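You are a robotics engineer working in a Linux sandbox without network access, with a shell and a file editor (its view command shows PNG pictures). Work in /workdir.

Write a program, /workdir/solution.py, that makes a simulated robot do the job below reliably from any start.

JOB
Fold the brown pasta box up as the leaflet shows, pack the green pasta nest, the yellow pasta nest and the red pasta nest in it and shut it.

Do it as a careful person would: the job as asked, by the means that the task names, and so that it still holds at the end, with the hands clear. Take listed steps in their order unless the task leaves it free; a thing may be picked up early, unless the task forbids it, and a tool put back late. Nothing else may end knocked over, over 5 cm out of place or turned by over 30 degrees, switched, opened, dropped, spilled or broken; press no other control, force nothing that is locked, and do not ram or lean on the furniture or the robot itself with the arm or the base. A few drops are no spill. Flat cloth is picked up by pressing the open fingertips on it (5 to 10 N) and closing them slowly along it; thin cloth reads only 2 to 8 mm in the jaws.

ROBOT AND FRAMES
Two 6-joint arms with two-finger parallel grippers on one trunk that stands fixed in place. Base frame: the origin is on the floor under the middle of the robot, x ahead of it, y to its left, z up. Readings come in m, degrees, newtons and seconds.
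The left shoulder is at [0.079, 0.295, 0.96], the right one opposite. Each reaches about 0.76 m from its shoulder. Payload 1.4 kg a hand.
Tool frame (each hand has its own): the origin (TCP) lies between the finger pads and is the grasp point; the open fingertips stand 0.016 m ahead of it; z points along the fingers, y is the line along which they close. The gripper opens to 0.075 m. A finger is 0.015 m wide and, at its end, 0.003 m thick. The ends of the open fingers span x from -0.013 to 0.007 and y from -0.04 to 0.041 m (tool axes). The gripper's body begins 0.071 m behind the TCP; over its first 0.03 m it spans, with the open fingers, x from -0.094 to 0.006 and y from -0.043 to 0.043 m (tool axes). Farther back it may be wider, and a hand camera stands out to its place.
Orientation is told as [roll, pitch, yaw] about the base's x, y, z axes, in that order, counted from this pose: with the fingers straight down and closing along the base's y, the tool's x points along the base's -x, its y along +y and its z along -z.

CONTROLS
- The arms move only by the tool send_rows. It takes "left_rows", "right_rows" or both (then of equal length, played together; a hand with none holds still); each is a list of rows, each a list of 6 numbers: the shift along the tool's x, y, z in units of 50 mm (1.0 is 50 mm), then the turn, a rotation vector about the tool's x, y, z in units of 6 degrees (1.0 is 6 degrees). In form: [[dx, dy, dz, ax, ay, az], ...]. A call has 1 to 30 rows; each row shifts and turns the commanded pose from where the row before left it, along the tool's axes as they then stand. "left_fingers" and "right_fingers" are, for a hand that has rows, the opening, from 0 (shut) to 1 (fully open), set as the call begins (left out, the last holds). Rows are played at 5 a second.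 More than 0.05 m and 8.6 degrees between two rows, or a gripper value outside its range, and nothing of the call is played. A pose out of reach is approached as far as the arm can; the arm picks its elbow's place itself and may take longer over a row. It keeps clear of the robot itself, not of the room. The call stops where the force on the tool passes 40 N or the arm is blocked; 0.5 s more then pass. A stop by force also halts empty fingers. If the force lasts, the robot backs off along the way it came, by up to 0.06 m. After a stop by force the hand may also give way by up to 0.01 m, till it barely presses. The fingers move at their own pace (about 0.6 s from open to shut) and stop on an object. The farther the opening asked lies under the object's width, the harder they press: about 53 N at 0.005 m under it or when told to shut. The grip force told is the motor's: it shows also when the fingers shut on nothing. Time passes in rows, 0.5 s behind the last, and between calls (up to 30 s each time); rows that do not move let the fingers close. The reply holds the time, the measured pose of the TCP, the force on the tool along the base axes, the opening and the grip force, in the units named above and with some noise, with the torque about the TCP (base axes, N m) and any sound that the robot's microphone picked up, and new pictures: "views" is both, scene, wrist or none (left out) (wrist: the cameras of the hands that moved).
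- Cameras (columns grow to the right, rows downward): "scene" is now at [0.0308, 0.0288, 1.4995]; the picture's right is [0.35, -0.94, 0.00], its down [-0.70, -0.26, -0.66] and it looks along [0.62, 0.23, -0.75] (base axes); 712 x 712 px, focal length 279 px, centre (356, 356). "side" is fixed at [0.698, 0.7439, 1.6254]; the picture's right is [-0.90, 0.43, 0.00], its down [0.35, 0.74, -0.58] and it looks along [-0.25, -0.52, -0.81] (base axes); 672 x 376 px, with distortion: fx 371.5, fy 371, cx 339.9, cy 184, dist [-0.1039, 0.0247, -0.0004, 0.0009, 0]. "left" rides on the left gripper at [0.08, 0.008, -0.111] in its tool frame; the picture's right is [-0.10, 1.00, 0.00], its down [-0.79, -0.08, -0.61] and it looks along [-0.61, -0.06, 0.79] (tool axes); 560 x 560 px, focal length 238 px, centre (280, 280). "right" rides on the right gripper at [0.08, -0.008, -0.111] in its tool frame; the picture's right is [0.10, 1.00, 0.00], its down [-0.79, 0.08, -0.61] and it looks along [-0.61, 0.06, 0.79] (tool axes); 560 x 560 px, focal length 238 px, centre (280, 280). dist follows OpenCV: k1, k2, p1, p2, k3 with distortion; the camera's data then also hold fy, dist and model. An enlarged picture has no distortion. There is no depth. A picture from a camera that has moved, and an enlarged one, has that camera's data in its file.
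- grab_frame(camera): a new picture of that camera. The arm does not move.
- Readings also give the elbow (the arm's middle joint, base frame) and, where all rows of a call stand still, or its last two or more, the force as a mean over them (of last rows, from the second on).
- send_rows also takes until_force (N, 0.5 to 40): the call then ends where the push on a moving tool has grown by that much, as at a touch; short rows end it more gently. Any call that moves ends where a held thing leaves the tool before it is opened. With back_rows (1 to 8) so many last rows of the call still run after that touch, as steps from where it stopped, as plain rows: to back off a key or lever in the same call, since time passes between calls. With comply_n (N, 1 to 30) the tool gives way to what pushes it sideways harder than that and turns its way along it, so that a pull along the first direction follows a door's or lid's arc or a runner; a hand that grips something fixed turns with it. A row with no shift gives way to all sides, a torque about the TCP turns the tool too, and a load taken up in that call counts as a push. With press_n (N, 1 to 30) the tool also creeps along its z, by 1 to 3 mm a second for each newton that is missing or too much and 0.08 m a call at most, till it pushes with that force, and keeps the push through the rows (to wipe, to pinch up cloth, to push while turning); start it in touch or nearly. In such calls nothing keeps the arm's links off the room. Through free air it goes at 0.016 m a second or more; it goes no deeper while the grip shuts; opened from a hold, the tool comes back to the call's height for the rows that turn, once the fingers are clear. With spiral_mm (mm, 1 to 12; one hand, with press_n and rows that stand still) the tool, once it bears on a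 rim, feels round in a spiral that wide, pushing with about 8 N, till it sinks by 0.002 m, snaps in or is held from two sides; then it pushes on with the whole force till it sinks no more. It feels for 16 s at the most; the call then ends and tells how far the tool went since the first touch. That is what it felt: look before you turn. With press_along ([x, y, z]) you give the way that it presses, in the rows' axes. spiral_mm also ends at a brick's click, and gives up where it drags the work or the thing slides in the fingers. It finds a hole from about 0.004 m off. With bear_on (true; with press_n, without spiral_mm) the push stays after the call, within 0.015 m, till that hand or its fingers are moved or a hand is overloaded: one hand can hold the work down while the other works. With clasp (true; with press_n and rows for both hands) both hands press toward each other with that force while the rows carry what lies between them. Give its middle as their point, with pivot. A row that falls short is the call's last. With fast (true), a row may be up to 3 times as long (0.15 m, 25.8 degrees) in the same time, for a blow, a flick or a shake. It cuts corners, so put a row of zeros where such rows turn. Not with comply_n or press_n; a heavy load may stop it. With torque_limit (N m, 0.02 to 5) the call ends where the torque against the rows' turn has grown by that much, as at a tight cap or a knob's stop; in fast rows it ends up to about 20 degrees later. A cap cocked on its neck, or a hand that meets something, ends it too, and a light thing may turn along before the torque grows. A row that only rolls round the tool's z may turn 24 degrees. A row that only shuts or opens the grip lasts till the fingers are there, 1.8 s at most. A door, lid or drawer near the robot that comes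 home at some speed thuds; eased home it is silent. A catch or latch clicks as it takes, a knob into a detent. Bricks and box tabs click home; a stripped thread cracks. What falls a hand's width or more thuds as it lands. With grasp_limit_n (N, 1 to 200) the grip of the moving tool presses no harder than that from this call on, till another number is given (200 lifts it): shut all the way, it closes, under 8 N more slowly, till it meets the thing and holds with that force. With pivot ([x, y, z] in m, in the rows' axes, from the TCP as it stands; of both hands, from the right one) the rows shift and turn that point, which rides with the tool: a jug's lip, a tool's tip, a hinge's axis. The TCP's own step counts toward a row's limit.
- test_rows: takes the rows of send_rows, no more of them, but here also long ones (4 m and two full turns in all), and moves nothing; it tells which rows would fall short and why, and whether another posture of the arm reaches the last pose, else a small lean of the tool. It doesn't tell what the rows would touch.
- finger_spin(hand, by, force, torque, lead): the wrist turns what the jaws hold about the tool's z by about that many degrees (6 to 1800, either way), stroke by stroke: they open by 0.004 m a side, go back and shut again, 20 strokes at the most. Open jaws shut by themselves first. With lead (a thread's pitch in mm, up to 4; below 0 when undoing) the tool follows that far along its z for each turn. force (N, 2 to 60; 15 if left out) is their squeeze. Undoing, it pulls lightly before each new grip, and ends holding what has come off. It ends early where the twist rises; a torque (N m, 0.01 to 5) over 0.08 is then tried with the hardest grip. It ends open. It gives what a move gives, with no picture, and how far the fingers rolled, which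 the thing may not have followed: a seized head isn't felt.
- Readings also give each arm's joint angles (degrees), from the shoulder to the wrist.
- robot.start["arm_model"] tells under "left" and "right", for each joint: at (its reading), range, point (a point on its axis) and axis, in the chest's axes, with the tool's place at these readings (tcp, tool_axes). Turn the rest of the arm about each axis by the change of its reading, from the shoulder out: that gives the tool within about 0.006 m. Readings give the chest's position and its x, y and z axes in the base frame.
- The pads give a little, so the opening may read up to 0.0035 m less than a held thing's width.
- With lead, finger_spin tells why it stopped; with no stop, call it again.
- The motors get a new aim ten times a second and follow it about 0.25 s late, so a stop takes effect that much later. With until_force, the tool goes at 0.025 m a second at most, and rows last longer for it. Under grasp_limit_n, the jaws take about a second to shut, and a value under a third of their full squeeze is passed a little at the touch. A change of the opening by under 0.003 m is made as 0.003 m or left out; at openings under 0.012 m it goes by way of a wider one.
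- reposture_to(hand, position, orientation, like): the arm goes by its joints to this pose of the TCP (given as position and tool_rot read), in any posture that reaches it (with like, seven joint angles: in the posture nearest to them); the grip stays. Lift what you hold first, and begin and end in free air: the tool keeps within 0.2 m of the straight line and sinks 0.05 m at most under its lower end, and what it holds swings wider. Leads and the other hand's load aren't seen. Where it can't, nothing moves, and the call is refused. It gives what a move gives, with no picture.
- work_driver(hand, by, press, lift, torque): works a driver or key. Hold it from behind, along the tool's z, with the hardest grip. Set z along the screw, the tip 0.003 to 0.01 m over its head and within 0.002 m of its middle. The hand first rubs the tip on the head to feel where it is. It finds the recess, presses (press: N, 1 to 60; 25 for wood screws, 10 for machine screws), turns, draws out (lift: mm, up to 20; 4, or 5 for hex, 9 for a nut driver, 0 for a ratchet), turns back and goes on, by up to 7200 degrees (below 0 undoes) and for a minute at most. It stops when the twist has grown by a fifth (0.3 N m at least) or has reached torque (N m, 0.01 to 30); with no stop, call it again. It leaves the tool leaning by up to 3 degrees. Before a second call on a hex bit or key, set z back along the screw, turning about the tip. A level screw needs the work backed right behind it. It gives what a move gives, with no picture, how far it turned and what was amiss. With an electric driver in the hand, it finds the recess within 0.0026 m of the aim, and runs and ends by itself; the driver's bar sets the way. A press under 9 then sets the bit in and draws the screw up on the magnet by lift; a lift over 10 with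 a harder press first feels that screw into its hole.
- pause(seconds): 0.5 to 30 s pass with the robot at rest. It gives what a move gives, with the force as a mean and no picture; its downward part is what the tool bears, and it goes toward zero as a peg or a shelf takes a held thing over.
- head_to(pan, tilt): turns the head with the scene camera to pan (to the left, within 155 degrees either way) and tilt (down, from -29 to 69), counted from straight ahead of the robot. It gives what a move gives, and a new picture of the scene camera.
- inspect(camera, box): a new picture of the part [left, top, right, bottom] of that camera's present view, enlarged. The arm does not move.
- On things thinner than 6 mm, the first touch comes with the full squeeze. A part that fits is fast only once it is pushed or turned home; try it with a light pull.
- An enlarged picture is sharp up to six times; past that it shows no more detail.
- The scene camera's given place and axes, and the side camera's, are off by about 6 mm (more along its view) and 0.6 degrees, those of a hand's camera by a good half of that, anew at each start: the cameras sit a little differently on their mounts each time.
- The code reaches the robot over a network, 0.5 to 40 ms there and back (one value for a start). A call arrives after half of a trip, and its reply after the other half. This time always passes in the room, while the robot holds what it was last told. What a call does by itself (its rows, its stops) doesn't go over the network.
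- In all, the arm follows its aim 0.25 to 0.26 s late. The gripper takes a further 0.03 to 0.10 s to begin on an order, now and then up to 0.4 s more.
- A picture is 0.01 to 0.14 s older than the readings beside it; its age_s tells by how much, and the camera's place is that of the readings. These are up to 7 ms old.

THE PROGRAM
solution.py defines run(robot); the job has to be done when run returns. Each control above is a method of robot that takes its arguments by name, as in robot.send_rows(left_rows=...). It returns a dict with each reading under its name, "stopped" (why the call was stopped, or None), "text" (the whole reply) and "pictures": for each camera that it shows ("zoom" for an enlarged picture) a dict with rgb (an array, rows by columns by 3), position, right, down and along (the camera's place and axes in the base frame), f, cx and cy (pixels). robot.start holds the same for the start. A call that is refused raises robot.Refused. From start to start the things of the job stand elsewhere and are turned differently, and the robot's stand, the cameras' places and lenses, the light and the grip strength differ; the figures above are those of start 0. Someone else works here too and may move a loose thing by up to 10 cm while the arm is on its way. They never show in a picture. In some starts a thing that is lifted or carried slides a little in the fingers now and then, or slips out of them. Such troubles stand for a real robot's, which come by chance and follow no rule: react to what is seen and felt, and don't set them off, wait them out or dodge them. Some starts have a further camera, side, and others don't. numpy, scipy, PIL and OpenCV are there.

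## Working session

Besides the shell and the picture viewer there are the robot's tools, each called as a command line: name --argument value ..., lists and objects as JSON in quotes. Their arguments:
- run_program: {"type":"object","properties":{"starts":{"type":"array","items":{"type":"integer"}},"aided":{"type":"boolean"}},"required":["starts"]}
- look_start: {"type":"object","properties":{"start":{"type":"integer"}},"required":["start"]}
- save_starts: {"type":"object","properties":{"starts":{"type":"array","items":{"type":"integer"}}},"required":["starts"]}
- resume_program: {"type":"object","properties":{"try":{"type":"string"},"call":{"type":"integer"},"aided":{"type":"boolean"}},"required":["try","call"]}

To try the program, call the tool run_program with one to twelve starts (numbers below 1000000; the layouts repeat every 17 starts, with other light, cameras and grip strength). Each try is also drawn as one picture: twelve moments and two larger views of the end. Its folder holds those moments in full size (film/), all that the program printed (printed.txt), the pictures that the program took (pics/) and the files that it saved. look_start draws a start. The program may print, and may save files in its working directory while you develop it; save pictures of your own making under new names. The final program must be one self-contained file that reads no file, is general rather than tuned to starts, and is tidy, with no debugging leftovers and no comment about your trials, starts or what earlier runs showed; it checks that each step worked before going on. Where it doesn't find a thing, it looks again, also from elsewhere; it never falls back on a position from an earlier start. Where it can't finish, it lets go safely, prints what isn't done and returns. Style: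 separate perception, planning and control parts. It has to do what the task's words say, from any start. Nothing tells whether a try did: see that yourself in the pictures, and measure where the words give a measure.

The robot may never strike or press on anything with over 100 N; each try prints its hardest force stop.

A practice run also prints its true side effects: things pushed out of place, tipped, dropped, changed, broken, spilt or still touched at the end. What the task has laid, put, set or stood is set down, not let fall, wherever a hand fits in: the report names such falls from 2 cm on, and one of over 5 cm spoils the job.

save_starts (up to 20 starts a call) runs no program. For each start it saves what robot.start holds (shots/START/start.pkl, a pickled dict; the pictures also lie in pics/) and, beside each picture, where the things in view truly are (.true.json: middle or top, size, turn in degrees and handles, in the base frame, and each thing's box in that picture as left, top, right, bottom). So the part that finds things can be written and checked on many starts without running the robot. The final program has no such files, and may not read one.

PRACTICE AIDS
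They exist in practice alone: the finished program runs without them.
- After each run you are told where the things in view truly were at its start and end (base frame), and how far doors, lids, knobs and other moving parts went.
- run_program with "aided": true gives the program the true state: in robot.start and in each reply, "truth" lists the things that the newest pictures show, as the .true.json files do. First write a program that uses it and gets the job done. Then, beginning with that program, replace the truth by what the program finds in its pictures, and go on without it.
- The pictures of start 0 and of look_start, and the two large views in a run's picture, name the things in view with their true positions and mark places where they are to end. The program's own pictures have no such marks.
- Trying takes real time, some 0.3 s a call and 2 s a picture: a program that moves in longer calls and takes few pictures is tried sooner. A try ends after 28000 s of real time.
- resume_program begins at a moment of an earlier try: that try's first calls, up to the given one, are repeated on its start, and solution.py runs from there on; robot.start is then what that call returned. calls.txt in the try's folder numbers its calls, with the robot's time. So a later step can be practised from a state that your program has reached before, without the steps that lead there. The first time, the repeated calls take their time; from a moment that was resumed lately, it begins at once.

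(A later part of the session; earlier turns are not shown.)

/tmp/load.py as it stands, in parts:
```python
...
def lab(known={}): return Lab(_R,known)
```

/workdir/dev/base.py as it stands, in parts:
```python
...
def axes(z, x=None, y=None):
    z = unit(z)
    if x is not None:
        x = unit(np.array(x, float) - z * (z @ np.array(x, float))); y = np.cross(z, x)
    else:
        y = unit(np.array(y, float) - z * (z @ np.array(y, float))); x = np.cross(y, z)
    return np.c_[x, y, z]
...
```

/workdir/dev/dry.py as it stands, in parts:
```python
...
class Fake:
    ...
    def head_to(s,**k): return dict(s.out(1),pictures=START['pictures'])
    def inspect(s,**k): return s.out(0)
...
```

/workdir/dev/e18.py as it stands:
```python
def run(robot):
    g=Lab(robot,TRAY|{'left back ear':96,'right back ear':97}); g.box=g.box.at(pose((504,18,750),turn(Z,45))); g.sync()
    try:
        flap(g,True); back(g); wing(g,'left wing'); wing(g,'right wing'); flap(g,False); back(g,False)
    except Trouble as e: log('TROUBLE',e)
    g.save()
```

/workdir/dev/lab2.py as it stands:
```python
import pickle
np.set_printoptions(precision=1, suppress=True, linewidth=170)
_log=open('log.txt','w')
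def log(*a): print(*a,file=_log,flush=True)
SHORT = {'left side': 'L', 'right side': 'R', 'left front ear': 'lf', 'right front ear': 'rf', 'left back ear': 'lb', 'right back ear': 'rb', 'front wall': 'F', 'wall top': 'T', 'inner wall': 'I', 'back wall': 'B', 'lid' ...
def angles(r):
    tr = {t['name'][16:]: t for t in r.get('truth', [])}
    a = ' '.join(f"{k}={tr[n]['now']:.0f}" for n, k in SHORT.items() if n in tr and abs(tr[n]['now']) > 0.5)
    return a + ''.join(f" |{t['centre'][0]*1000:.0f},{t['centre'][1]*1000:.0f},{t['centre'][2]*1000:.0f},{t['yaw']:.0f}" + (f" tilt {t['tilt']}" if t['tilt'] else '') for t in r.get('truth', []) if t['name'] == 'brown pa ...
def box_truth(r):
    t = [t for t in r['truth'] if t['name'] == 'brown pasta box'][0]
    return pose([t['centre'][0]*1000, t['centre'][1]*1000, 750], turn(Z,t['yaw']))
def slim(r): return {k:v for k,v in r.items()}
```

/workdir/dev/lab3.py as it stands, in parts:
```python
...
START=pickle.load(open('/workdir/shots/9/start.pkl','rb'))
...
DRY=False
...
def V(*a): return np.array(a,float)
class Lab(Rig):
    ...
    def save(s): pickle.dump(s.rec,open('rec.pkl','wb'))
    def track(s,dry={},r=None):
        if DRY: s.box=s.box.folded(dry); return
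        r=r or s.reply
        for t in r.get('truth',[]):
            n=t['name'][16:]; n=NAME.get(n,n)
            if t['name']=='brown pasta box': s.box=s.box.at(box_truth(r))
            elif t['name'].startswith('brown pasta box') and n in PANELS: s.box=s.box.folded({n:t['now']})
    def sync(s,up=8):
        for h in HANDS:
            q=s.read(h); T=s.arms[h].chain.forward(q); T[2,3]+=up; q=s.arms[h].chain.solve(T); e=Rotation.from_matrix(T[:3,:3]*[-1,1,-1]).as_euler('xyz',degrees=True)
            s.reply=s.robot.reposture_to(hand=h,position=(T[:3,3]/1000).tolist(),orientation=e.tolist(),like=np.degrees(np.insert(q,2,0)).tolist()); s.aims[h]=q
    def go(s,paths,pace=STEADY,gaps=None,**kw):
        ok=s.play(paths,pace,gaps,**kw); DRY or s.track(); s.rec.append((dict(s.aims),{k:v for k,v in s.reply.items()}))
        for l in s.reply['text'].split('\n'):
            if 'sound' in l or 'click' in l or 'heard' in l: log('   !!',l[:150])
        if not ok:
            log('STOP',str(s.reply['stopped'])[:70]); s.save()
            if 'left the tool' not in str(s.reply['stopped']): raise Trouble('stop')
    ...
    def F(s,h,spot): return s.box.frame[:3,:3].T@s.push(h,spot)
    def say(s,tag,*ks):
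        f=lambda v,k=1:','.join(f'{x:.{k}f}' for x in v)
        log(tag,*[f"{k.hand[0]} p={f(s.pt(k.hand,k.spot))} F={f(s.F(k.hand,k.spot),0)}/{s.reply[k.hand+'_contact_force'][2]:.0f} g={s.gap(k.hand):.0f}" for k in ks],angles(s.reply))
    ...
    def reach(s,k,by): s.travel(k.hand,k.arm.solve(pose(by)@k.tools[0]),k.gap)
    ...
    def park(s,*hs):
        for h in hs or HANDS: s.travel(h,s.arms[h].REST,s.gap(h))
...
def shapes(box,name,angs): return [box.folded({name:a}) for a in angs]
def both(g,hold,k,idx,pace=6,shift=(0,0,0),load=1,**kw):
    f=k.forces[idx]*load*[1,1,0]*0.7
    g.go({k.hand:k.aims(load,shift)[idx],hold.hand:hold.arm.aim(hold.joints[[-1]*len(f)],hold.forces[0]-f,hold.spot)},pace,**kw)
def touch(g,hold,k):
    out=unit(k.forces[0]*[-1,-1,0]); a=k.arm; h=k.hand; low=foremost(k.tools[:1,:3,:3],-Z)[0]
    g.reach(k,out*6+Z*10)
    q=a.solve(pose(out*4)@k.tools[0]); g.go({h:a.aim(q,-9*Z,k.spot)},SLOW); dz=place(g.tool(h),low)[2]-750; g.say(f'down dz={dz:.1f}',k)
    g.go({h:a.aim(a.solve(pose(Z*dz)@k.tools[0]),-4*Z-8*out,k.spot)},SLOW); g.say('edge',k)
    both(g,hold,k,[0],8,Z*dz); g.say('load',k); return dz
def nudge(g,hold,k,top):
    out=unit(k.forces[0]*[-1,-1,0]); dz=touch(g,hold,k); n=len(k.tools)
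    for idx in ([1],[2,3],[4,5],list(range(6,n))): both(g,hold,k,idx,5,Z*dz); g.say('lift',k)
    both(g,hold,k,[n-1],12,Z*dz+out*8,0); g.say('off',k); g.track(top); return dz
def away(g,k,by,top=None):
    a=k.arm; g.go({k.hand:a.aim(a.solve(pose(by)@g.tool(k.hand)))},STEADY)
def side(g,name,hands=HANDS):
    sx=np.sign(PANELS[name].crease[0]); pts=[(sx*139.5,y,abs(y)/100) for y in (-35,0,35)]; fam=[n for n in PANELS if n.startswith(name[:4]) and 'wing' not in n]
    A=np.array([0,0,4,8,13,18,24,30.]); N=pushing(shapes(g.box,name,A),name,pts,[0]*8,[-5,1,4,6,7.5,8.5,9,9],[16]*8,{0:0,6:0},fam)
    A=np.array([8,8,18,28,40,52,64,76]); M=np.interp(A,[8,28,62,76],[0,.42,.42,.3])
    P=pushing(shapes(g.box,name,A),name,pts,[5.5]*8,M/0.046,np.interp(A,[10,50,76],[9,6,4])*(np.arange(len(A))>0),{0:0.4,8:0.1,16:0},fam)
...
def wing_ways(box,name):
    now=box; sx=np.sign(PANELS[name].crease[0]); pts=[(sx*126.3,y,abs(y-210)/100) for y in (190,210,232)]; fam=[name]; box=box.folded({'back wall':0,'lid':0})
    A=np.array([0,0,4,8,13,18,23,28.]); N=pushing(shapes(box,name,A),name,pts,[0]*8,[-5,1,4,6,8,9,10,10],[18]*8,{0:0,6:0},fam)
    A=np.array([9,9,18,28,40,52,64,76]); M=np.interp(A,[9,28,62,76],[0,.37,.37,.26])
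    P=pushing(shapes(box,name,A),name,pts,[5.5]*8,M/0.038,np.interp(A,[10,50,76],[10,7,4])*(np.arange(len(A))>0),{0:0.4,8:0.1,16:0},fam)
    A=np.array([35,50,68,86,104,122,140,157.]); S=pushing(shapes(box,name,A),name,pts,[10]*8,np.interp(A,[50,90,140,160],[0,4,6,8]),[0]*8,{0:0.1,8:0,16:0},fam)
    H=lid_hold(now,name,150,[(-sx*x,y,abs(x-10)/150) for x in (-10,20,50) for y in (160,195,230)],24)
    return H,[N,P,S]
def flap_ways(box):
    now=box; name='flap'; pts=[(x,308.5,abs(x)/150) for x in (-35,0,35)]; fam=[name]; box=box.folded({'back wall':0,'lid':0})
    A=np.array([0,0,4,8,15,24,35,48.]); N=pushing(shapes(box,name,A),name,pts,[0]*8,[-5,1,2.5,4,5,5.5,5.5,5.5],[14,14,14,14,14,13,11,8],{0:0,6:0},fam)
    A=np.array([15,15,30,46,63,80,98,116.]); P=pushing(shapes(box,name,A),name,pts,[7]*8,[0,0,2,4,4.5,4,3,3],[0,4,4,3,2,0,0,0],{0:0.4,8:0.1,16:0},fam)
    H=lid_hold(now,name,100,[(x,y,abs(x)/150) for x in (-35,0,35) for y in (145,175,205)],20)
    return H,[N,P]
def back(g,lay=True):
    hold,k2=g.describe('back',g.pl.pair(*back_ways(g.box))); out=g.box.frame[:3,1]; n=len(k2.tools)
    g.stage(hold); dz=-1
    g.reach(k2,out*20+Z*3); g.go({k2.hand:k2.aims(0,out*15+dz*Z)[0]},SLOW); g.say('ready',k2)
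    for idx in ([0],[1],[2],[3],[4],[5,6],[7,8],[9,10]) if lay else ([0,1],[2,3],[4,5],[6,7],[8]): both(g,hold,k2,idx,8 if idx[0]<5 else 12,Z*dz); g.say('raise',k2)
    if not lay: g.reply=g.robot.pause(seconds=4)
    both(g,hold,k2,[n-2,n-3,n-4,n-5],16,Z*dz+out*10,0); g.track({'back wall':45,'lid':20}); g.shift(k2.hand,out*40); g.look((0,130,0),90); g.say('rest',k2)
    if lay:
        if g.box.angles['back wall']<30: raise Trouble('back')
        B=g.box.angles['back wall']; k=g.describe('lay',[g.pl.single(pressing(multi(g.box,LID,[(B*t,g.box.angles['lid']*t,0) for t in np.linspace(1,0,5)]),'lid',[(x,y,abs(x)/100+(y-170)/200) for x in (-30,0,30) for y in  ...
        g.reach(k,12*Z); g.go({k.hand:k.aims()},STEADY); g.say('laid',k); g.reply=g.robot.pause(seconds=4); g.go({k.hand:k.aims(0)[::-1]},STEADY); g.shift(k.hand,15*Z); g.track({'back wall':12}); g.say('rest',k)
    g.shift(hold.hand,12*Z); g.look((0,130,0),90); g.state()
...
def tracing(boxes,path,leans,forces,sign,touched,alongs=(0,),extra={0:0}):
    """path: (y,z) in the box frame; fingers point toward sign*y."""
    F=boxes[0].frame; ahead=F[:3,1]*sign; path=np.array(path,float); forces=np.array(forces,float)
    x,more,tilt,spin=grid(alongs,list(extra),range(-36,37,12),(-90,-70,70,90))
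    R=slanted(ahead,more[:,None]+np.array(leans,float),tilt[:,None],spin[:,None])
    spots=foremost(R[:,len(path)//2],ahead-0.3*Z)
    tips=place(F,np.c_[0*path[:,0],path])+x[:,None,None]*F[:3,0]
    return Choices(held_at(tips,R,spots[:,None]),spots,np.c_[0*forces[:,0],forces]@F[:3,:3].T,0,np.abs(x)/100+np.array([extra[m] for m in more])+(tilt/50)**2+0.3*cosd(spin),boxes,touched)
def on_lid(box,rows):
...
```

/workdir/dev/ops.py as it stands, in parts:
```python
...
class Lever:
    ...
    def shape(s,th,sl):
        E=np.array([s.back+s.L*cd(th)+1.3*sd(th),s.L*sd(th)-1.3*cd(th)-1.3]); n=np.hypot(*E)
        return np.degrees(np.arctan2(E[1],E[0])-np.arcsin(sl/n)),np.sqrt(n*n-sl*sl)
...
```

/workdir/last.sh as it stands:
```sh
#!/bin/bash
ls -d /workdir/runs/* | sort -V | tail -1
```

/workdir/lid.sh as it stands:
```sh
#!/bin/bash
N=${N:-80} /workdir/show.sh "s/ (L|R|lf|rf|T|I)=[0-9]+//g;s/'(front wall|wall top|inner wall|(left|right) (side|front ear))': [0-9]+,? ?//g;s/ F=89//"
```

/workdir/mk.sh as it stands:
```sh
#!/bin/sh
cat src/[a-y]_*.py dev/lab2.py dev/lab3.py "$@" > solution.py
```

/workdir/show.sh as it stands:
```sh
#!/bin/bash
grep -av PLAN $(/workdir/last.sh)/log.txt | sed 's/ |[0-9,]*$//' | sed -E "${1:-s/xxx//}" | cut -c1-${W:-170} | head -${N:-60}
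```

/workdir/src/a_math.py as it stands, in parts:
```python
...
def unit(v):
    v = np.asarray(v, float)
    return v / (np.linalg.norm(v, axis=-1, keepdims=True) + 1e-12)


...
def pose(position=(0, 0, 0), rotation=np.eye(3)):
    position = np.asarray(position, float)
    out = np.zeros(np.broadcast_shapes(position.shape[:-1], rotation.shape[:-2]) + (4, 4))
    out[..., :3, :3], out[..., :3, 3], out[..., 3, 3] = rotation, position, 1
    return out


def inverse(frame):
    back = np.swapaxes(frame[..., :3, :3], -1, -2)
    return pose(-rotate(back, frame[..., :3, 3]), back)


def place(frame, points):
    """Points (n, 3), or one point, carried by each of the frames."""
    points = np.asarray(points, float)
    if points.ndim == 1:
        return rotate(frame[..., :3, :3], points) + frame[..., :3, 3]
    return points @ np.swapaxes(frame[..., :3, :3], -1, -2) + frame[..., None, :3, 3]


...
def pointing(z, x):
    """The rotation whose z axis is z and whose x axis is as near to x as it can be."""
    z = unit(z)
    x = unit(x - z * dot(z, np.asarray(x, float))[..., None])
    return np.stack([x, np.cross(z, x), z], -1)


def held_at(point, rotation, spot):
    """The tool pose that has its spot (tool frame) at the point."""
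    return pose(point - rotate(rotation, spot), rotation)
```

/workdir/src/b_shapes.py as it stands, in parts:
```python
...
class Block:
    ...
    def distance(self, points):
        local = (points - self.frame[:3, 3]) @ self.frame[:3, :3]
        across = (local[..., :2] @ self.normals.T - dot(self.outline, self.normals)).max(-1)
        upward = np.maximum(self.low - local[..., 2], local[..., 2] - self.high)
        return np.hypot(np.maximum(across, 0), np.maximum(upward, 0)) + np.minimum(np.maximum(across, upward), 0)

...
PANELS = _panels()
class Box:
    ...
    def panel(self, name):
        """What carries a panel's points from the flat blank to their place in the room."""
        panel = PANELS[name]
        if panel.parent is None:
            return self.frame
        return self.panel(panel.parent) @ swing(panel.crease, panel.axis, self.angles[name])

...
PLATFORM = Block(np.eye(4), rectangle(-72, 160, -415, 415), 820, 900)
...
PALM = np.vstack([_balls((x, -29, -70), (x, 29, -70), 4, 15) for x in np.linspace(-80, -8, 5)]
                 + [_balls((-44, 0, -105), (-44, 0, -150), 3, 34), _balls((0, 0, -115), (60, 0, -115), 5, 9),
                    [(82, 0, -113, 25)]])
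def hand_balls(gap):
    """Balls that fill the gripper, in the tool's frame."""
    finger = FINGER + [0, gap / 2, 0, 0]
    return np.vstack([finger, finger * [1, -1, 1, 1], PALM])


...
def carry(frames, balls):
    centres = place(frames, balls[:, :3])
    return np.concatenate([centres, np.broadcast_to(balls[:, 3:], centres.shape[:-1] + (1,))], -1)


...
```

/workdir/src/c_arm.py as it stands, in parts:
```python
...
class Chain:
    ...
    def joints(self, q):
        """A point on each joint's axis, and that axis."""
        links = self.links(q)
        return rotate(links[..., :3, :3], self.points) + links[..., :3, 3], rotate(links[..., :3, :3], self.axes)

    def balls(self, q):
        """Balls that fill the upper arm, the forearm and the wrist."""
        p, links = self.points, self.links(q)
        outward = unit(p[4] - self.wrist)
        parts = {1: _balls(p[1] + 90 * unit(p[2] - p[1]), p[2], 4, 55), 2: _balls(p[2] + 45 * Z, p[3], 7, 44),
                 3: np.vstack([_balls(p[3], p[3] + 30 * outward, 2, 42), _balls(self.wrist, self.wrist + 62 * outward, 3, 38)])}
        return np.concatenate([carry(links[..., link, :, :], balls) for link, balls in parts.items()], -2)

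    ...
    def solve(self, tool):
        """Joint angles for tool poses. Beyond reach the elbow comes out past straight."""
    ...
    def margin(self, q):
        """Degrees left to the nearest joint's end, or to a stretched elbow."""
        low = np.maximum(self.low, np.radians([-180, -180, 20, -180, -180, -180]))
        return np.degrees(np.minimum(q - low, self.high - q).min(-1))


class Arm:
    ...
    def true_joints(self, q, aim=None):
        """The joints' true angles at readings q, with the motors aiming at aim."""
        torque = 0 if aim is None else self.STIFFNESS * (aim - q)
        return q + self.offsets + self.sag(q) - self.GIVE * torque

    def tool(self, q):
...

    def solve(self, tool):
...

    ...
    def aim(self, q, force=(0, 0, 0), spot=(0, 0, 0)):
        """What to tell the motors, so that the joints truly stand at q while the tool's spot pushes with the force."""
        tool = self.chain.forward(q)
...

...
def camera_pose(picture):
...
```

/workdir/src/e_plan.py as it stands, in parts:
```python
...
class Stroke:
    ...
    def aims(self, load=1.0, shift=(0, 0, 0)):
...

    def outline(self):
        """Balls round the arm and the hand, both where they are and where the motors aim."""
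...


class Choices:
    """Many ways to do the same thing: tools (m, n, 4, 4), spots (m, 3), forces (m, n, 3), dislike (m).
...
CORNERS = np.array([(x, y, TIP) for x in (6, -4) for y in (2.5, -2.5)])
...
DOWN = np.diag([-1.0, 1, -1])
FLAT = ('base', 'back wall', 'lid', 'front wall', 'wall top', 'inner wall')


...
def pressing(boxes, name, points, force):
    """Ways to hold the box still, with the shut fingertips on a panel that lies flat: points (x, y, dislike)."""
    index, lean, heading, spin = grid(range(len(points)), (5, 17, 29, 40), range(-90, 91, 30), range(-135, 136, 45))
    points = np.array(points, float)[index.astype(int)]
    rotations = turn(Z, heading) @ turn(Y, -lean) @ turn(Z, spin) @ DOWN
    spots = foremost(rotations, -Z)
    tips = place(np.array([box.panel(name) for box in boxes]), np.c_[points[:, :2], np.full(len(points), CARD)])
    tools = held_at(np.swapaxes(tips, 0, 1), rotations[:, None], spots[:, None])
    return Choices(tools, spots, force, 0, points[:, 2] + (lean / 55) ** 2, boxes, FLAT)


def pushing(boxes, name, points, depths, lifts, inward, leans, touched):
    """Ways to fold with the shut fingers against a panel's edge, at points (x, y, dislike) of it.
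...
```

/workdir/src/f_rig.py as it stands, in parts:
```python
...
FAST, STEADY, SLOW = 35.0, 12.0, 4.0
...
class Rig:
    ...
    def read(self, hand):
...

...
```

```bash
cd /workdir
python3 - <<'EOF'
import re
s=open('dev/lab3.py').read()
s=s.replace("g.reach(k,out*6+Z*10)\n    q=a.solve(pose(out*4)@k.tools[0])","g.reach(k,out*12+Z*12)\n    q=a.solve(pose(out*11)@k.tools[0])")
old=s[s.index("def nudge("):s.index("def away(")]
new='''def nudge(g,hold,k,top):
    out=unit(k.forces[0]*[-1,-1,0]); n=len(k.tools)
    for attempt in range(5):
        dz=touch(g,hold,k); p0=place(g.tool(k.hand),k.spot)
        both(g,hold,k,list(range(1,n)),6,Z*dz); g.say('lift',k); slip=(place(g.tool(k.hand),k.spot)-p0-k.points[-1]+k.points[0])@-out
        both(g,hold,k,[n-1],12,Z*dz+out*12,0); g.say(f'off slip={slip:.0f}',k)
        if slip<15 or DRY: break
    g.track(top); return dz
NL={-14:0,-7:0.3,0:0.8}
'''
s=s.replace(old,new)
s=s.replace("A=np.array([0,0,4,8,13,18,23,28.]); N=pushing(shapes(box,name,A),name,pts,[0]*8,[-5,1,4,6,8,9,10,10],[18]*8,{0:0,6:0},fam)","A=np.array([0,0,4,8,13,18,23,28.]); N=pushing(shapes(box,name,A),name,pts,[0]*8,[-6,1,2,3,4,5.3,6.5,7.6],[17]*8,NL,fam)")
s=s.replace("A=np.array([0,0,4,8,15,24,35,48.]); N=pushing(shapes(box,name,A),name,pts,[0]*8,[-5,1,2.5,4,5,5.5,5.5,5.5],[14,14,14,14,14,13,11,8],{0:0,6:0},fam)","A=np.array([0,0,4,8,15,24,33,42.]); N=pushing(shapes(box,name,A),name,pts,[0]*8,[-6,1,1.3,1.7,2.6,3.7,4.7,5.3],[14,14,14,14,14,13,12,10],NL,fam)")
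s=s.replace("[(x,y,abs(x)/150) for x in (-35,0,35) for y in (145,175,205)],20)","[(x,y,abs(x)/150+(205-y)/200) for x in (-35,0,35) for y in (160,180,205)],20)")
open('dev/lab3.py','w').write(s)
EOF
./mk.sh dev/e18.py && python3 dev/dry.py rest; cat /tmp/log.txt | grep -a "TROUB" | cut -c1-140
```

```text
last: STATE 187.80000000000007 {'front wall': 90, 'wall top': 92, 'inner wall': 87, 'back wall': 45, 'lid'
dry t 187.80000000000007
```

resume_program --try "runs/035_start9" --call 302 --aided true

```text
start 9: the program ran to its end; ended at 639 s after 26 calls; force stops 1, the hardest at 51 N; side effects: pasta box roll is still touched; picture: runs/043_start9/film.png
truly, at the start (base frame, m): brown pasta box middle [0.392, 0.069, 0.751], turned 45.0 degrees; green pasta nest middle [0.655, -0.325, 0.771], turned 47.0 degrees; brown pasta box inside top [0.391, 0.07, 0.753], turned 45.0 degrees; yellow pasta nest middle [0.589, -0.264, 0.771], turned 97.0 degrees; red pasta nest middle [0.523, -0.202, 0.771], turned 147.0 degrees; brown pasta box left back ear middle [0.24, 0.058, 0.751], turned to 0.0 degrees (shut 90.0, open 0.0); brown pasta box left side middle [0.31, -0.013, 0.751], turned to 0.0 degrees (shut 90.0, open 0.0); brown pasta box back wall middle [0.321, 0.14, 0.751], turned to -0.0 degrees (shut 90.0, open 0.0); brown pasta box left lid wing middle [0.177, 0.135, 0.751], turned to 0.0 degrees (shut 90.0, open 0.0); brown pasta box lid middle [0.253, 0.208, 0.751], turned to 0.0 degrees (shut 90.0, open 0.0); brown pasta box left front ear middle [0.383, -0.085, 0.751], turned to -0.0 degrees (shut 90.0, open 0.0); brown pasta box front wall middle [0.464, -0.002, 0.751], turned to -0.0 degrees (shut 90.0, open 0.0); pasta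 board middle [0.589, -0.264, 0.754], turned 47.0 degrees; brown pasta box right back ear middle [0.403, 0.221, 0.751], turned to 0.0 degrees (shut 90.0, open 0.0); brown pasta box wall top middle [0.483, -0.022, 0.751], turned to -0.0 degrees (shut 90.0, open 0.0); brown pasta box lid flap middle [0.189, 0.272, 0.751], turned to 0.0 degrees (shut 90.0, open 0.0)
truly, at the end (base frame, m): brown pasta box middle [0.504, 0.018, 0.752], turned 45.0 degrees; green pasta nest middle [0.655, -0.325, 0.771], turned 47.0 degrees; brown pasta box inside top [0.503, 0.02, 0.753], turned 45.0 degrees; yellow pasta nest middle [0.589, -0.264, 0.771], turned 97.0 degrees; red pasta nest middle [0.523, -0.202, 0.771], turned 147.0 degrees; brown pasta box inner wall middle [0.553, -0.031, 0.775], turned to 84.6 degrees (shut 90.0, open 0.0); brown pasta box wall top middle [0.556, -0.034, 0.799], turned to 94.6 degrees (shut 90.0, open 0.0); brown pasta box front wall middle [0.558, -0.036, 0.776], turned to 89.5 degrees (shut 90.0, open 0.0); brown pasta box lid flap middle [0.302, 0.221, 0.759], turned to 22.7 degrees (shut 90.0, open 0.0); brown pasta box left front ear middle [0.512, -0.078, 0.776], turned to 89.6 degrees (shut 90.0, open 0.0); brown pasta box right side middle [0.569, 0.083, 0.776], turned to 89.8 degrees (shut 90.0, open 0.0); brown pasta box left side middle [0.439, -0.046, 0.776], turned to 89.8 degrees (shut 90.0, open 0.0); brown pasta box right back ear middle [0.5, 0.114, 0.776], turned to 96.8 degrees (shut 90.0, open 0.0); brown pasta box left back ear middle [0.408, 0.023, 0.776], turned to 96.0 degrees (shut 90.0, open 0.0); brown pasta box lid middle [0.365, 0.157, 0.751], turned to 0.0 degrees (shut 90.0, open 0.0); brown pasta box back wall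 middle [0.433, 0.09, 0.752], turned to -0.0 degrees (shut 90.0, open 0.0)
truly, parts that move: brown pasta box left back ear turns from 90 (shut) to 0 (open) degrees: 0 at the start, 0 to 96 on the way, 96 at the end; brown pasta box left side turns from 90 (shut) to 0 (open) degrees: 0 at the start, 0 to 89.8 on the way, 89.8 at the end; brown pasta box back wall turns from 90 (shut) to 0 (open) degrees: -0 at the start, -0 to -0 on the way, -0 at the end; brown pasta box left lid wing turns from 90 (shut) to 0 (open) degrees: 0 at the start, 0 to 0.1 on the way, 0.1 at the end; brown pasta box lid turns from 90 (shut) to 0 (open) degrees: 0 at the start, 0 to 0 on the way, 0 at the end; brown pasta box left front ear turns from 90 (shut) to 0 (open) degrees: -0 at the start, -0 to 89.6 on the way, 89.6 at the end; brown pasta box front wall turns from 90 (shut) to 0 (open) degrees: -0 at the start, -0 to 89.9 on the way, 89.5 at the end; brown pasta box right back ear turns from 90 (shut) to 0 (open) degrees: 0 at the start, 0 to 96.8 on the way, 96.8 at the end
```

```bash
cd /workdir && ./lid.sh | sed -E 's/ (lb|rb)=9[5-7]//g;s/ g=0//' | grep -v "^\(edge\|load\|wait\|down\)" | cut -c1-110
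```

```text
hold r p=-5.9,157.6,-1.5 F=-0,0,-20/26
lift l p=13.0,253.6,21.6 F=-0,-1,1/-0 P=5
off slip=51 l p=-0.8,308.2,25.2 F=1,0,0/-2 P=5
lift l p=1.4,298.2,26.3 F=-1,-11,-5/1 P=52
off slip=7 l p=-0.2,308.6,25.6 F=-0,0,-1/-2 P=23
STATE 629.3 {'flap': 23, 'right back ear': 97, 'left back ear': 96} [504.  18.] 45
hold r p=0.4,-34.2,13.7 F=1,0,-22/28 F=90 P=23
ready l p=-0.2,318.5,4.3 F=-5,-9,-11/19 F=90 P=23
STOP stopped in row 2 (left hand): the force on the tool passed its limit a
TROUBLE stop
```

```bash
cd /workdir && R=$(./last.sh) && ls $R $R/film | head -40; python3 - <<'EOF'
import pickle,numpy as np,glob
r=pickle.load(open(sorted(glob.glob('/workdir/runs/*'))[-1]+'/rec.pkl','rb'))
print(r[-1][1]['text'][:900])
print(np.degrees(r[-2][0]['left']).round(1), r[-2][1]['left_joint angles'])
EOF
```

```text
/workdir/runs/043_start9:
calls.txt
film
film.png
log.txt
pics
printed.txt
rec.pkl
solution.py

/workdir/runs/043_start9/film:
00_594s.png
01_594s.png
02_625s.png
03_625s.png
04_625s.png
05_625s.png
06_630s.png
07_630s.png
08_630s.png
09_630s.png
10_639s.png
11_639s.png
t: 638.7
left_position: [0.2801, 0.248, 0.7665]
left_tool_rot: [-20.6, 22.2, 57.3]
left_contact_force: [-2.0, -0.3, 1.8]
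left_torque: [-0.05, -0.04, 0.06]
left_finger_gap: 0.0
left_grip_force: 0.0
left_joint angles: [-15.8, 25.5, 0.0, 144.3, 12.4, 60.1, 45.0]
left_elbow: [0.1881, 0.3361, 1.1979]
right_position: [0.5331, -0.0095, 0.7883]
right_tool_rot: [36.7, -28.4, 35.2]
right_contact_force: [-1.1, 0.0, 5.9]
right_torque: [-0.14, -0.01, -0.01]
right_finger_gap: 0.0
right_grip_force: 40.7
right_joint angles: [20.9, 74.3, 0.0, 37.2, 51.0, 47.6, -17.1]
right_elbow: [0.3161, -0.2019, 1.0311]
left joints allow a turn about the tool's z of: [180.0, -70.0]
right joints allow a turn about the tool's z of: [140.0, -100.0]
chest position: [-0.0001, -0.0001, 0.96]
chest axes: [[1.0, 0.0, 0.0001], [0.0, 1.0, 0.0], [-0.0001, 0.0, 1.0]]
head pan, tilt: [2.2, 60.1]
stops so far: 1, the hardest at 51 N
[-15.9  25.9 144.9  10.4  60.1  44.8] [-16.2, 25.4, 0.0, 144.7, 12.0, 60.5, 44.7]
```

View /workdir/runs/043_start9/film.png

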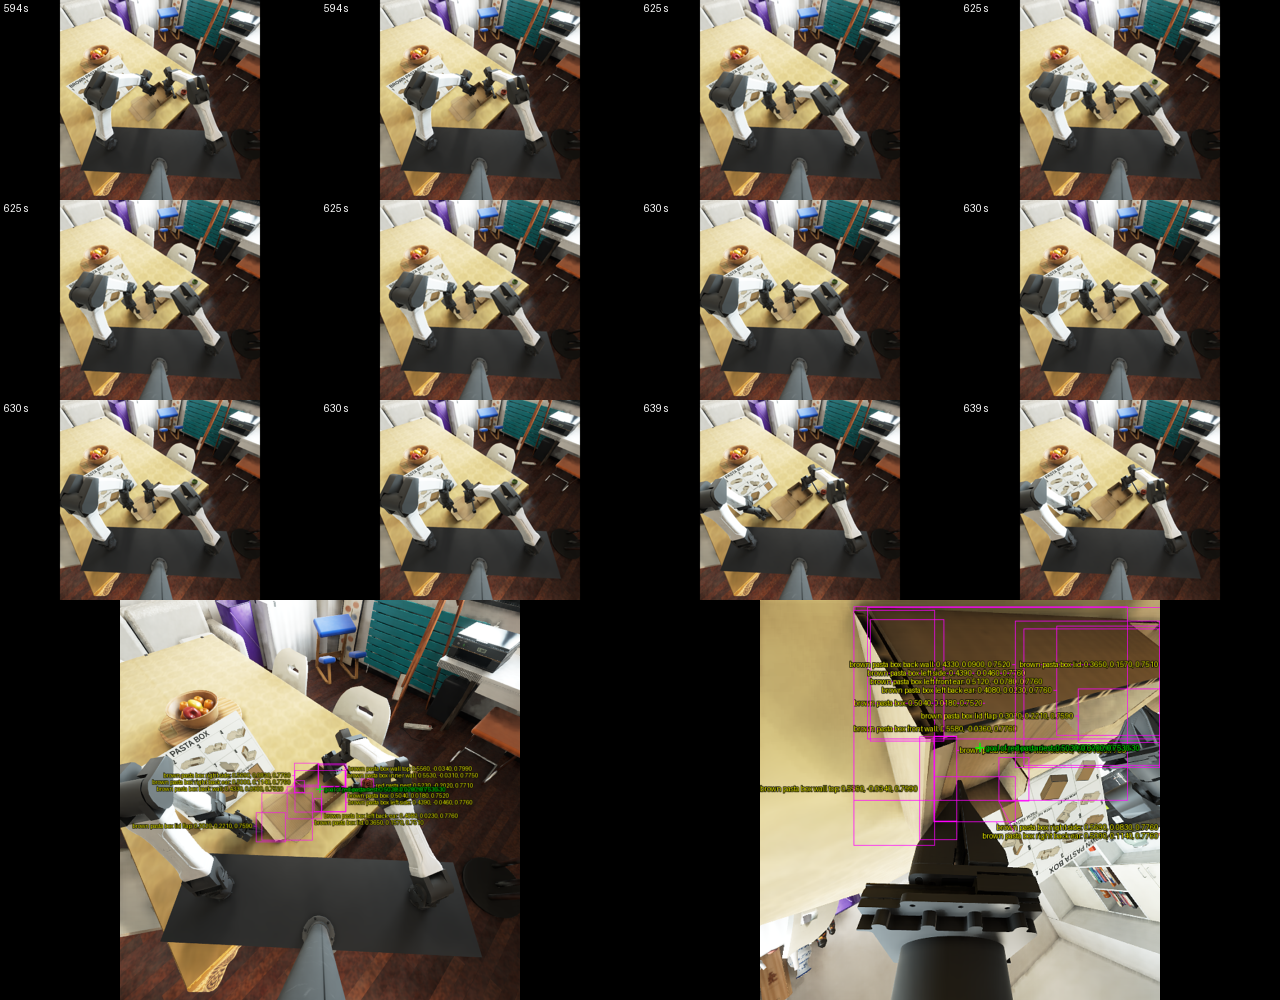

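```bash
cd /workdir && R=$(./last.sh) && python3 - <<'EOF'
from PIL import Image
import glob
R=sorted(glob.glob('/workdir/runs/*'))[-1]
im=Image.open(R+'/film/11_639s.png'); print(im.size); w,h=im.size
im.crop((0,int(h*.35),int(w*.5),int(h*.85))).resize((700,700),Image.LANCZOS).save('/tmp/g.png')
EOF
cat /tmp/load.py | head -20; cat > /tmp/t5.py <<'EOF'
exec(open('/tmp/load.py').read())
g=lab({}); a=g.arms['left']; c=a.chain
print(c.points.round(), c.axes.round(2), np.degrees(c.low),np.degrees(c.high),sep='\n')
q=np.radians([-16.2,25.4,144.7,12,60.5,44.7]); qt=a.true_joints(q)
P,_=c.joints(qt); print('joints',(P+a.shift).round()); print('shift',a.shift)
b=a.outline(qt,0); d=PLATFORM.distance(b[:,:3])-b[:,3]
for i in np.argsort(d)[:5]: print(i,b[i].round(),d[i].round())
EOF
python3 /tmp/t5.py
```

```text
(640, 400)
import pickle,time,os,glob,sys
os.chdir('/tmp')
for f in sorted(glob.glob('/workdir/src/[a-y]_*.py'))+['/workdir/dev/lab2.py','/workdir/dev/lab3.py']: exec(compile(open(f).read(),f,'exec'))
DRY=True
class _R: start=START
def lab(known={}): return Lab(_R,known)
[[  60.  300.  919.]
 [  74.  286.  960.]
 [ 129.  234. 1213.]
 [ 310.   60. 1203.]
 [ 338.   32. 1129.]
 [ 310.   60. 1094.]]
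[[ 0.   0.  -1. ]
 [ 0.7  0.7  0. ]
 [ 0.7  0.7  0. ]
 [ 0.7  0.7  0. ]
 [ 0.7 -0.7 -0. ]
 [ 0.  -0.   1. ]]
[-148.  -88.    2.  -88.    2. -118.]
[173. 118. 175.  88. 178. 118.]
joints [[  42.  301.  920.]
 [  61.  307.  961.]
 [ 171.  339. 1199.]
 [ 269.  368.  968.]
 [ 308.  380.  895.]
 [ 276.  352.  863.]]
shift [-17.9   1.1   1.1]
32 [217. 243. 890.  25.] 32.0
31 [235. 273. 879.  14.] 61.0
21 [257. 310. 812.  30.] 67.0
13 [271. 369. 894.  38.] 73.0
30 [250. 297. 869.  14.] 76.0
```

View /tmp/g.png

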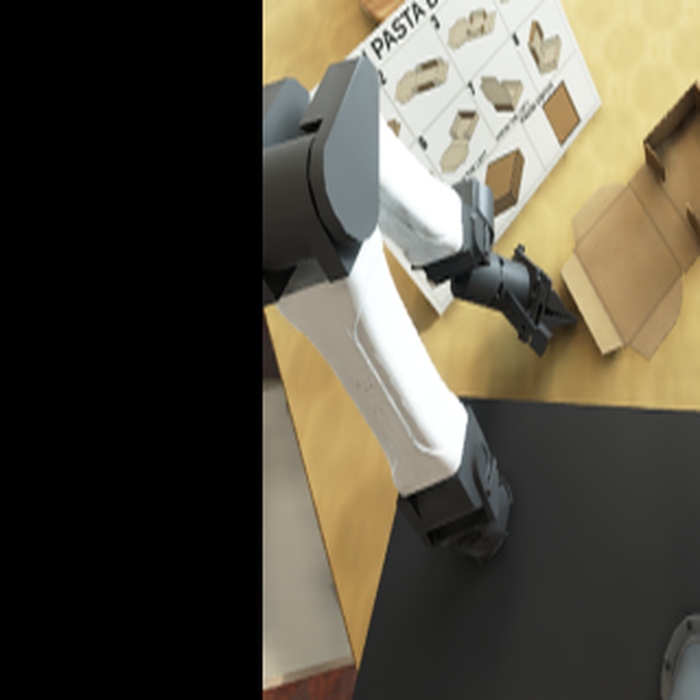

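```bash
cd /workdir && cat > dev/e20.py <<'EOF'
def run(robot):
    g=Lab(robot); g.sync(0); out=[]
    pic=robot.head_to(pan=10,tilt=50)['pictures']['scene']; eye=V(*pic['position'])*1000
    g.park('right'); a=g.arms['left']; p=V(400,120,1010); v=unit(eye-p)
    w=unit(np.cross(v,Y)); w=w*np.sign(w[0])
    for R,gap in ((pointing(w,v),0),(pointing(w,v),75),(pointing(w,np.cross(v,w)),0),(pointing(-v,w),0)):
        q=a.solve(pose(p+R[:,2]*70,R)); log(np.degrees(q),a.chain.margin(q))
        if a.chain.margin(q)<2: continue
        g.go({'left':a.aim(q)},FAST,{'left':gap},rest=2)
        c=place(inverse(camera_pose(pic)),p); u,vv=pic['f']*c[:2]/c[2]+[pic['cx'],pic['cy']]
        r=robot.inspect(camera='scene',box=[int(u-70),int(vv-70),int(u+70),int(vv+70)])
        if not DRY: out.append((r['pictures']['zoom'],g.tool('left'),g.joints('left'),gap))
    pickle.dump(out,open('shape.pkl','wb'))
EOF
./mk.sh dev/e20.py && python3 dev/dry.py; cat /tmp/log.txt
```

```text
last: [ 37.1 10.5 115.8 28.5 121.9 -146.1] -28.0616275787375
dry t 5.3
[  29.1   55.2  124.3 -131.7  112.5  149.2] -43.654926328892195
[  29.1   55.2  124.3 -131.7  112.5  149.2] -43.654926328892195
[  37.9   50.9  122.5 -128.4  118.8 -127.5] -40.43842947453594
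[  37.1   10.5  115.8   28.5  121.9 -146.1] -28.0616275787375
```

```bash
cd /workdir && cat > dev/e20.py <<'EOF'
def run(robot):
    g=Lab(robot); g.sync(0); out=[]
    pic=robot.head_to(pan=10,tilt=50)['pictures']['scene']; eye=V(*pic['position'])*1000
    g.park('right'); a=g.arms['left']; p=V(420,120,1020); v=unit(eye-p)
    Rs=Rotation.random(4000,random_state=1).as_matrix(); Q=a.solve(pose(p+Rs[:,:,2]*70,Rs)); ok=(a.chain.margin(Q)>8)&(Rs[:,2,2]<0.3)
    for ax,gap in ((0,0),(0,75),(1,0)):
        i=np.argmax(np.where(ok,Rs[:,:,ax]@v if ax==0 else np.abs(Rs[:,:,ax]@v),-2)); q=Q[i]; log(np.degrees(q),Rs[i,:,ax]@v)
        g.go({'left':a.aim(q)},FAST,{'left':gap},rest=2)
        c=place(inverse(camera_pose(pic)),p); u,vv=pic['f']*c[:2]/c[2]+[pic['cx'],pic['cy']]
        r=robot.inspect(camera='scene',box=[int(u-70),int(vv-70),int(u+70),int(vv+70)])
        if not DRY: out.append((r['pictures']['zoom'],g.tool('left'),g.joints('left'),gap))
    pickle.dump(out,open('shape.pkl','wb'))
EOF
./mk.sh dev/e20.py && python3 dev/dry.py; cat /tmp/log.txt
```

```text
last: [13. 27.5 91. 26.9 15.7 -6. ] -0.9957315419230874
dry t 13.2
[11.5 34.7 83.5 56.  33.6 66. ] 0.978160995062657
[11.5 34.7 83.5 56.  33.6 66. ] 0.978160995062657
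[13.  27.5 91.  26.9 15.7 -6. ] -0.9957315419230874
```

run_program --starts '[9]' --aided true

```text
start 9: the program ran to its end; ended at 14 s after 10 calls; force stops 0; side effects: none; picture: runs/044_start9/film.png
truly, at the start (base frame, m): brown pasta box middle [0.392, 0.069, 0.751], turned 45.0 degrees; green pasta nest middle [0.655, -0.325, 0.771], turned 47.0 degrees; brown pasta box inside top [0.391, 0.07, 0.753], turned 45.0 degrees; yellow pasta nest middle [0.589, -0.264, 0.771], turned 97.0 degrees; red pasta nest middle [0.523, -0.202, 0.771], turned 147.0 degrees; brown pasta box left back ear middle [0.24, 0.058, 0.751], turned to 0.0 degrees (shut 90.0, open 0.0); brown pasta box left side middle [0.31, -0.013, 0.751], turned to 0.0 degrees (shut 90.0, open 0.0); brown pasta box back wall middle [0.321, 0.14, 0.751], turned to -0.0 degrees (shut 90.0, open 0.0); brown pasta box left lid wing middle [0.177, 0.135, 0.751], turned to 0.0 degrees (shut 90.0, open 0.0); brown pasta box lid middle [0.253, 0.208, 0.751], turned to 0.0 degrees (shut 90.0, open 0.0); brown pasta box left front ear middle [0.383, -0.085, 0.751], turned to -0.0 degrees (shut 90.0, open 0.0); brown pasta box front wall middle [0.464, -0.002, 0.751], turned to -0.0 degrees (shut 90.0, open 0.0); pasta board middle [0.589, -0.264, 0.754], turned 47.0 degrees; brown pasta box right back ear middle [0.403, 0.221, 0.751], turned to 0.0 degrees (shut 90.0, open 0.0); brown pasta box wall top middle [0.483, -0.022, 0.751], turned to -0.0 degrees (shut 90.0, open 0.0); brown pasta box lid flap middle [0.189, 0.272, 0.751], turned to 0.0 degrees (shut 90.0, open 0.0)
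truly, at the end (base frame, m): brown pasta box middle [0.392, 0.069, 0.751], turned 45.0 degrees; green pasta nest middle [0.655, -0.325, 0.771], turned 47.0 degrees; brown pasta box inside top [0.391, 0.07, 0.753], turned 45.0 degrees; yellow pasta nest middle [0.589, -0.264, 0.771], turned 97.0 degrees; red pasta nest middle [0.523, -0.202, 0.771], turned 147.0 degrees; brown pasta box front wall middle [0.464, -0.002, 0.751], turned to -0.0 degrees (shut 90.0, open 0.0); brown pasta box wall top middle [0.483, -0.022, 0.751], turned to -0.0 degrees (shut 90.0, open 0.0); brown pasta box right side middle [0.474, 0.151, 0.751], turned to 0.0 degrees (shut 90.0, open 0.0); brown pasta box left side middle [0.31, -0.013, 0.751], turned to 0.0 degrees (shut 90.0, open 0.0); brown pasta box inner wall middle [0.502, -0.041, 0.751], turned to 0.0 degrees (shut 90.0, open 0.0); brown pasta box back wall middle [0.321, 0.14, 0.751], turned to -0.0 degrees (shut 90.0, open 0.0); brown pasta box right front ear middle [0.546, 0.078, 0.751], turned to -0.0 degrees (shut 90.0, open 0.0); brown pasta box left front ear middle [0.383, -0.085, 0.751], turned to -0.0 degrees (shut 90.0, open 0.0); brown pasta box right back ear middle [0.403, 0.221, 0.751], turned to 0.0 degrees (shut 90.0, open 0.0); brown pasta box left back ear middle [0.24, 0.058, 0.751], turned to 0.0 degrees (shut 90.0, open 0.0); brown pasta box lid middle [0.253, 0.208, 0.751], turned to 0.0 degrees (shut 90.0, open 0.0)
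truly, parts that move: brown pasta box left back ear turns from 90 (shut) to 0 (open) degrees: 0 at the start, 0 to 0 on the way, 0 at the end; brown pasta box left side turns from 90 (shut) to 0 (open) degrees: 0 at the start, 0 to 0 on the way, 0 at the end; brown pasta box back wall turns from 90 (shut) to 0 (open) degrees: -0 at the start, -0 to -0 on the way, -0 at the end; brown pasta box left lid wing turns from 90 (shut) to 0 (open) degrees: 0 at the start, 0 to 0 on the way, 0 at the end; brown pasta box lid turns from 90 (shut) to 0 (open) degrees: 0 at the start, 0 to 0 on the way, 0 at the end; brown pasta box left front ear turns from 90 (shut) to 0 (open) degrees: -0 at the start, -0 to -0 on the way, -0 at the end; brown pasta box front wall turns from 90 (shut) to 0 (open) degrees: -0 at the start, -0 to -0 on the way, -0 at the end; brown pasta box right back ear turns from 90 (shut) to 0 (open) degrees: 0 at the start, 0 to 0 on the way, 0 at the end
```

```bash
cd /workdir && cat > /tmp/t6.py <<'EOF'
exec(open('/tmp/load.py').read())
g=lab({}); a=g.arms['left']
D=pickle.load(open('/workdir/runs/044_start9/shape.pkl','rb')); ims=[]
for pic,T,q,gap in D:
    im=np.ascontiguousarray((255*(np.array(pic['rgb'])/255.)**0.55).astype(np.uint8)); C=inverse(camera_pose(pic))
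    B=np.vstack([carry(T,PALM),carry(T,hand_balls(gap)[:-len(PALM)][::9]),a.chain.balls(q)[-8:]+[*a.shift,0]])
    for b in B:
        c=place(C,b[:3]); u,v=pic['f']*c[:2]/c[2]+[pic['cx'],pic['cy']]
        cv2.circle(im,(int(u),int(v)),int(pic['f']*b[3]/c[2]),(255,0,0),1)
    for y in (-100,-80,-60,60,80,100):
        c=place(C@T,(-44,y,-80)); u,v=pic['f']*c[:2]/c[2]+[pic['cx'],pic['cy']]; cv2.circle(im,(int(u),int(v)),3,(0,255,0),-1)
    ims.append(cv2.resize(im,(600,600)))
cv2.imwrite('/tmp/g.png',np.hstack(ims)[...,::-1])
EOF
python3 /tmp/t6.py
```

```text
(no output)
```

View /tmp/g.png

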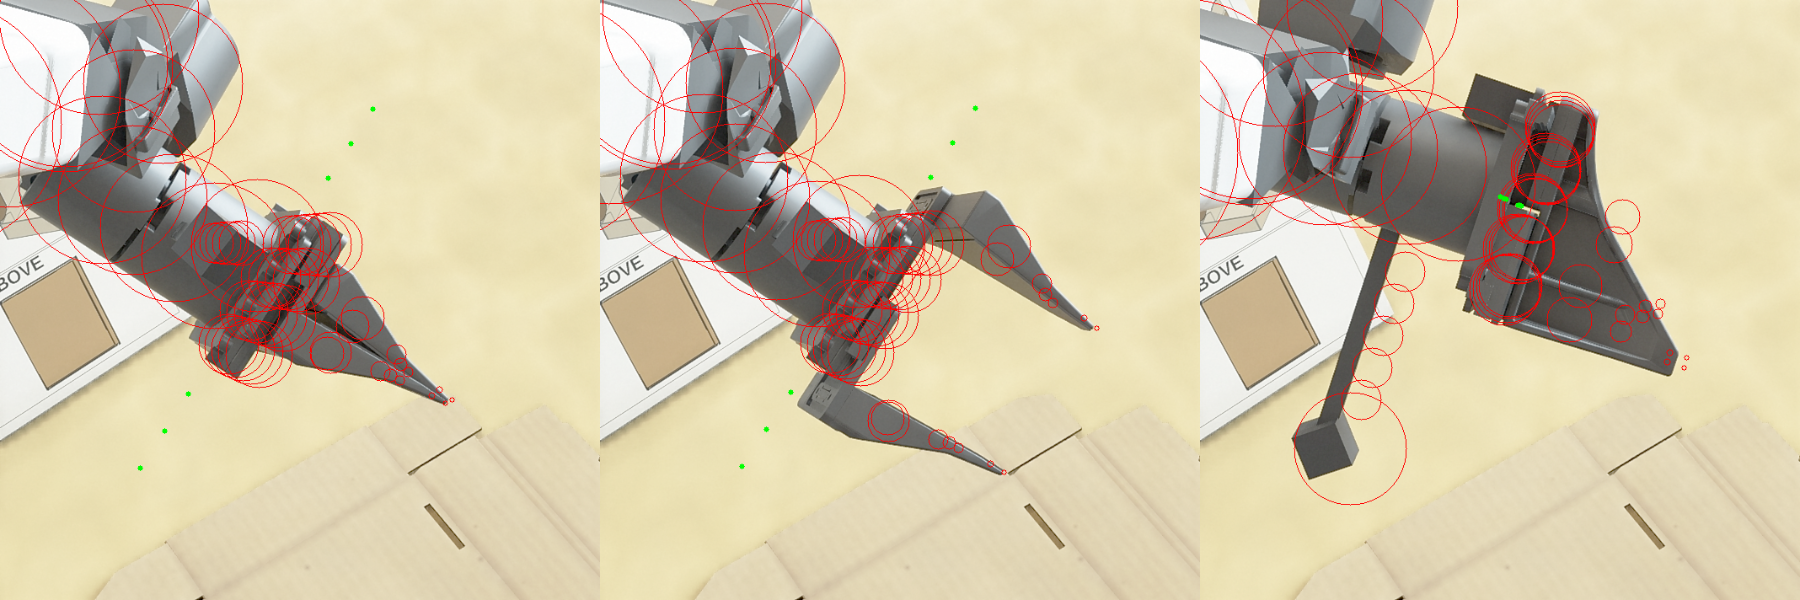

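```bash
cd /workdir && cat > /tmp/t5.py <<'EOF'
exec(open('/tmp/load.py').read())
g=lab({}); a=g.arms['left']; c=a.chain
q=np.radians([-16.2,25.4,144.7,12,60.5,44.7]); qt=a.true_joints(q); T=a.tool(qt); print(T.round(2))
H=hand_balls(0); b=carry(T,H); d=b[:,2]-b[:,3]-750
for i in np.argsort(d)[:3]: print(H[i].round(),d[i].round(1))
m=H[:,2]<-25
for i in np.argsort(np.where(m,d,99))[:4]: print(H[i].round(),d[i].round(1),b[i].round())
for t in START['truth']:
    if 'leaflet' in t['name']: print(t)
EOF
python3 /tmp/t5.py; cat shots/9/pics/*.true.json | python3 -c "
import sys,re
s=sys.stdin.read(); i=s.find('leaflet'); print(s[i-20:i+400].replace('\n',' ').replace('  ',''))"
```

```text
[[ -0.5  -0.8   0.2 276.5]
 [ -0.8   0.4  -0.5 255.6]
 [  0.3  -0.4  -0.9 764.3]
 [  0.    0.    0.    1. ]]
[-4.  1. 15.  1.] -1.6
[-4. -1. 15.  1.] -0.7
[ 0.  1. 15.  1.] -0.2
[-77.  10. -40.  10.] 9.5 [299. 340. 769.  10.]
[-54.   8. -32.   8.] 12.9 [291. 317. 771.   8.]
[-83.  11. -48.  11.] 12.9 [300. 349. 774.  11.]
[-62.  10. -40.  10.] 14.5 [292. 328. 774.  10.]
```

```bash
cd /workdir
python3 - <<'EOF'
s=open('src/e_plan.py').read()
s=s.replace("""    return Choices(tools, spots, force, 0, points[:, 2] + (lean / 55) ** 2, boxes, FLAT)""","""    lying = [name for name in PANELS if boxes[-1].panel(name)[2, 2] > 0.97]
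    return Choices(tools, spots, force, 0, points[:, 2] + (lean / 55) ** 2, boxes, [name] + lying)""")
s=s.replace("FLAT = ('base', 'back wall', 'lid', 'front wall', 'wall top', 'inner wall')\n","")
open('src/e_plan.py','w').write(s)
s=open('dev/lab3.py').read()
s=s.replace("""    return Choices(held_at(tips,R,spots[:,None]),spots,np.c_[0*forces[:,0],forces]""","""    T=held_at(tips,R,spots[:,None]); T[...,2,3]+=np.maximum(0,F[2,3]+2-place(T,CORNERS)[...,2].min(-1))
    return Choices(T,spots,np.c_[0*forces[:,0],forces]""")
s=s.replace("""    g.reach(k2,out*20+Z*3); g.go({k2.hand:k2.aims(0,out*15+dz*Z)[0]},SLOW); g.say('ready',k2)
    for idx in ([0],[1]""","""    g.reach(k2,out*20+Z*3); g.go({k2.hand:k2.aims(0,out*15)[0]},SLOW); g.say('ready',k2); dz=0
    for idx in ([0],[1]""")
open('dev/lab3.py','w').write(s)
EOF
grep -n "" runs/043_start9/calls.txt | tail -12 | head -8; sed -i "s/TRAY|{'left back ear':96,'right back ear':97}/TRAY|{'left back ear':96,'right back ear':97,'flap':23}/; s/flap(g,True); //" dev/e18.py; ./mk.sh dev/e18.py && python3 dev/dry.py rest; cat /tmp/log.txt | grep -a "TROUB\|PLAN back" | cut -c1-140
```

```text
317:317 623.4 s send_rows
318:318 625.1 s send_rows
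319:319 626.6 s send_rows
320:320 627.5 s send_rows
321:321 629.3 s send_rows
322:322 630.3 s head_to
323:323 630.3 s inspect
324:324 632.9 s send_rows
last: TROUBLE no plan back
dry t 2.0
TROUBLE no plan back
```

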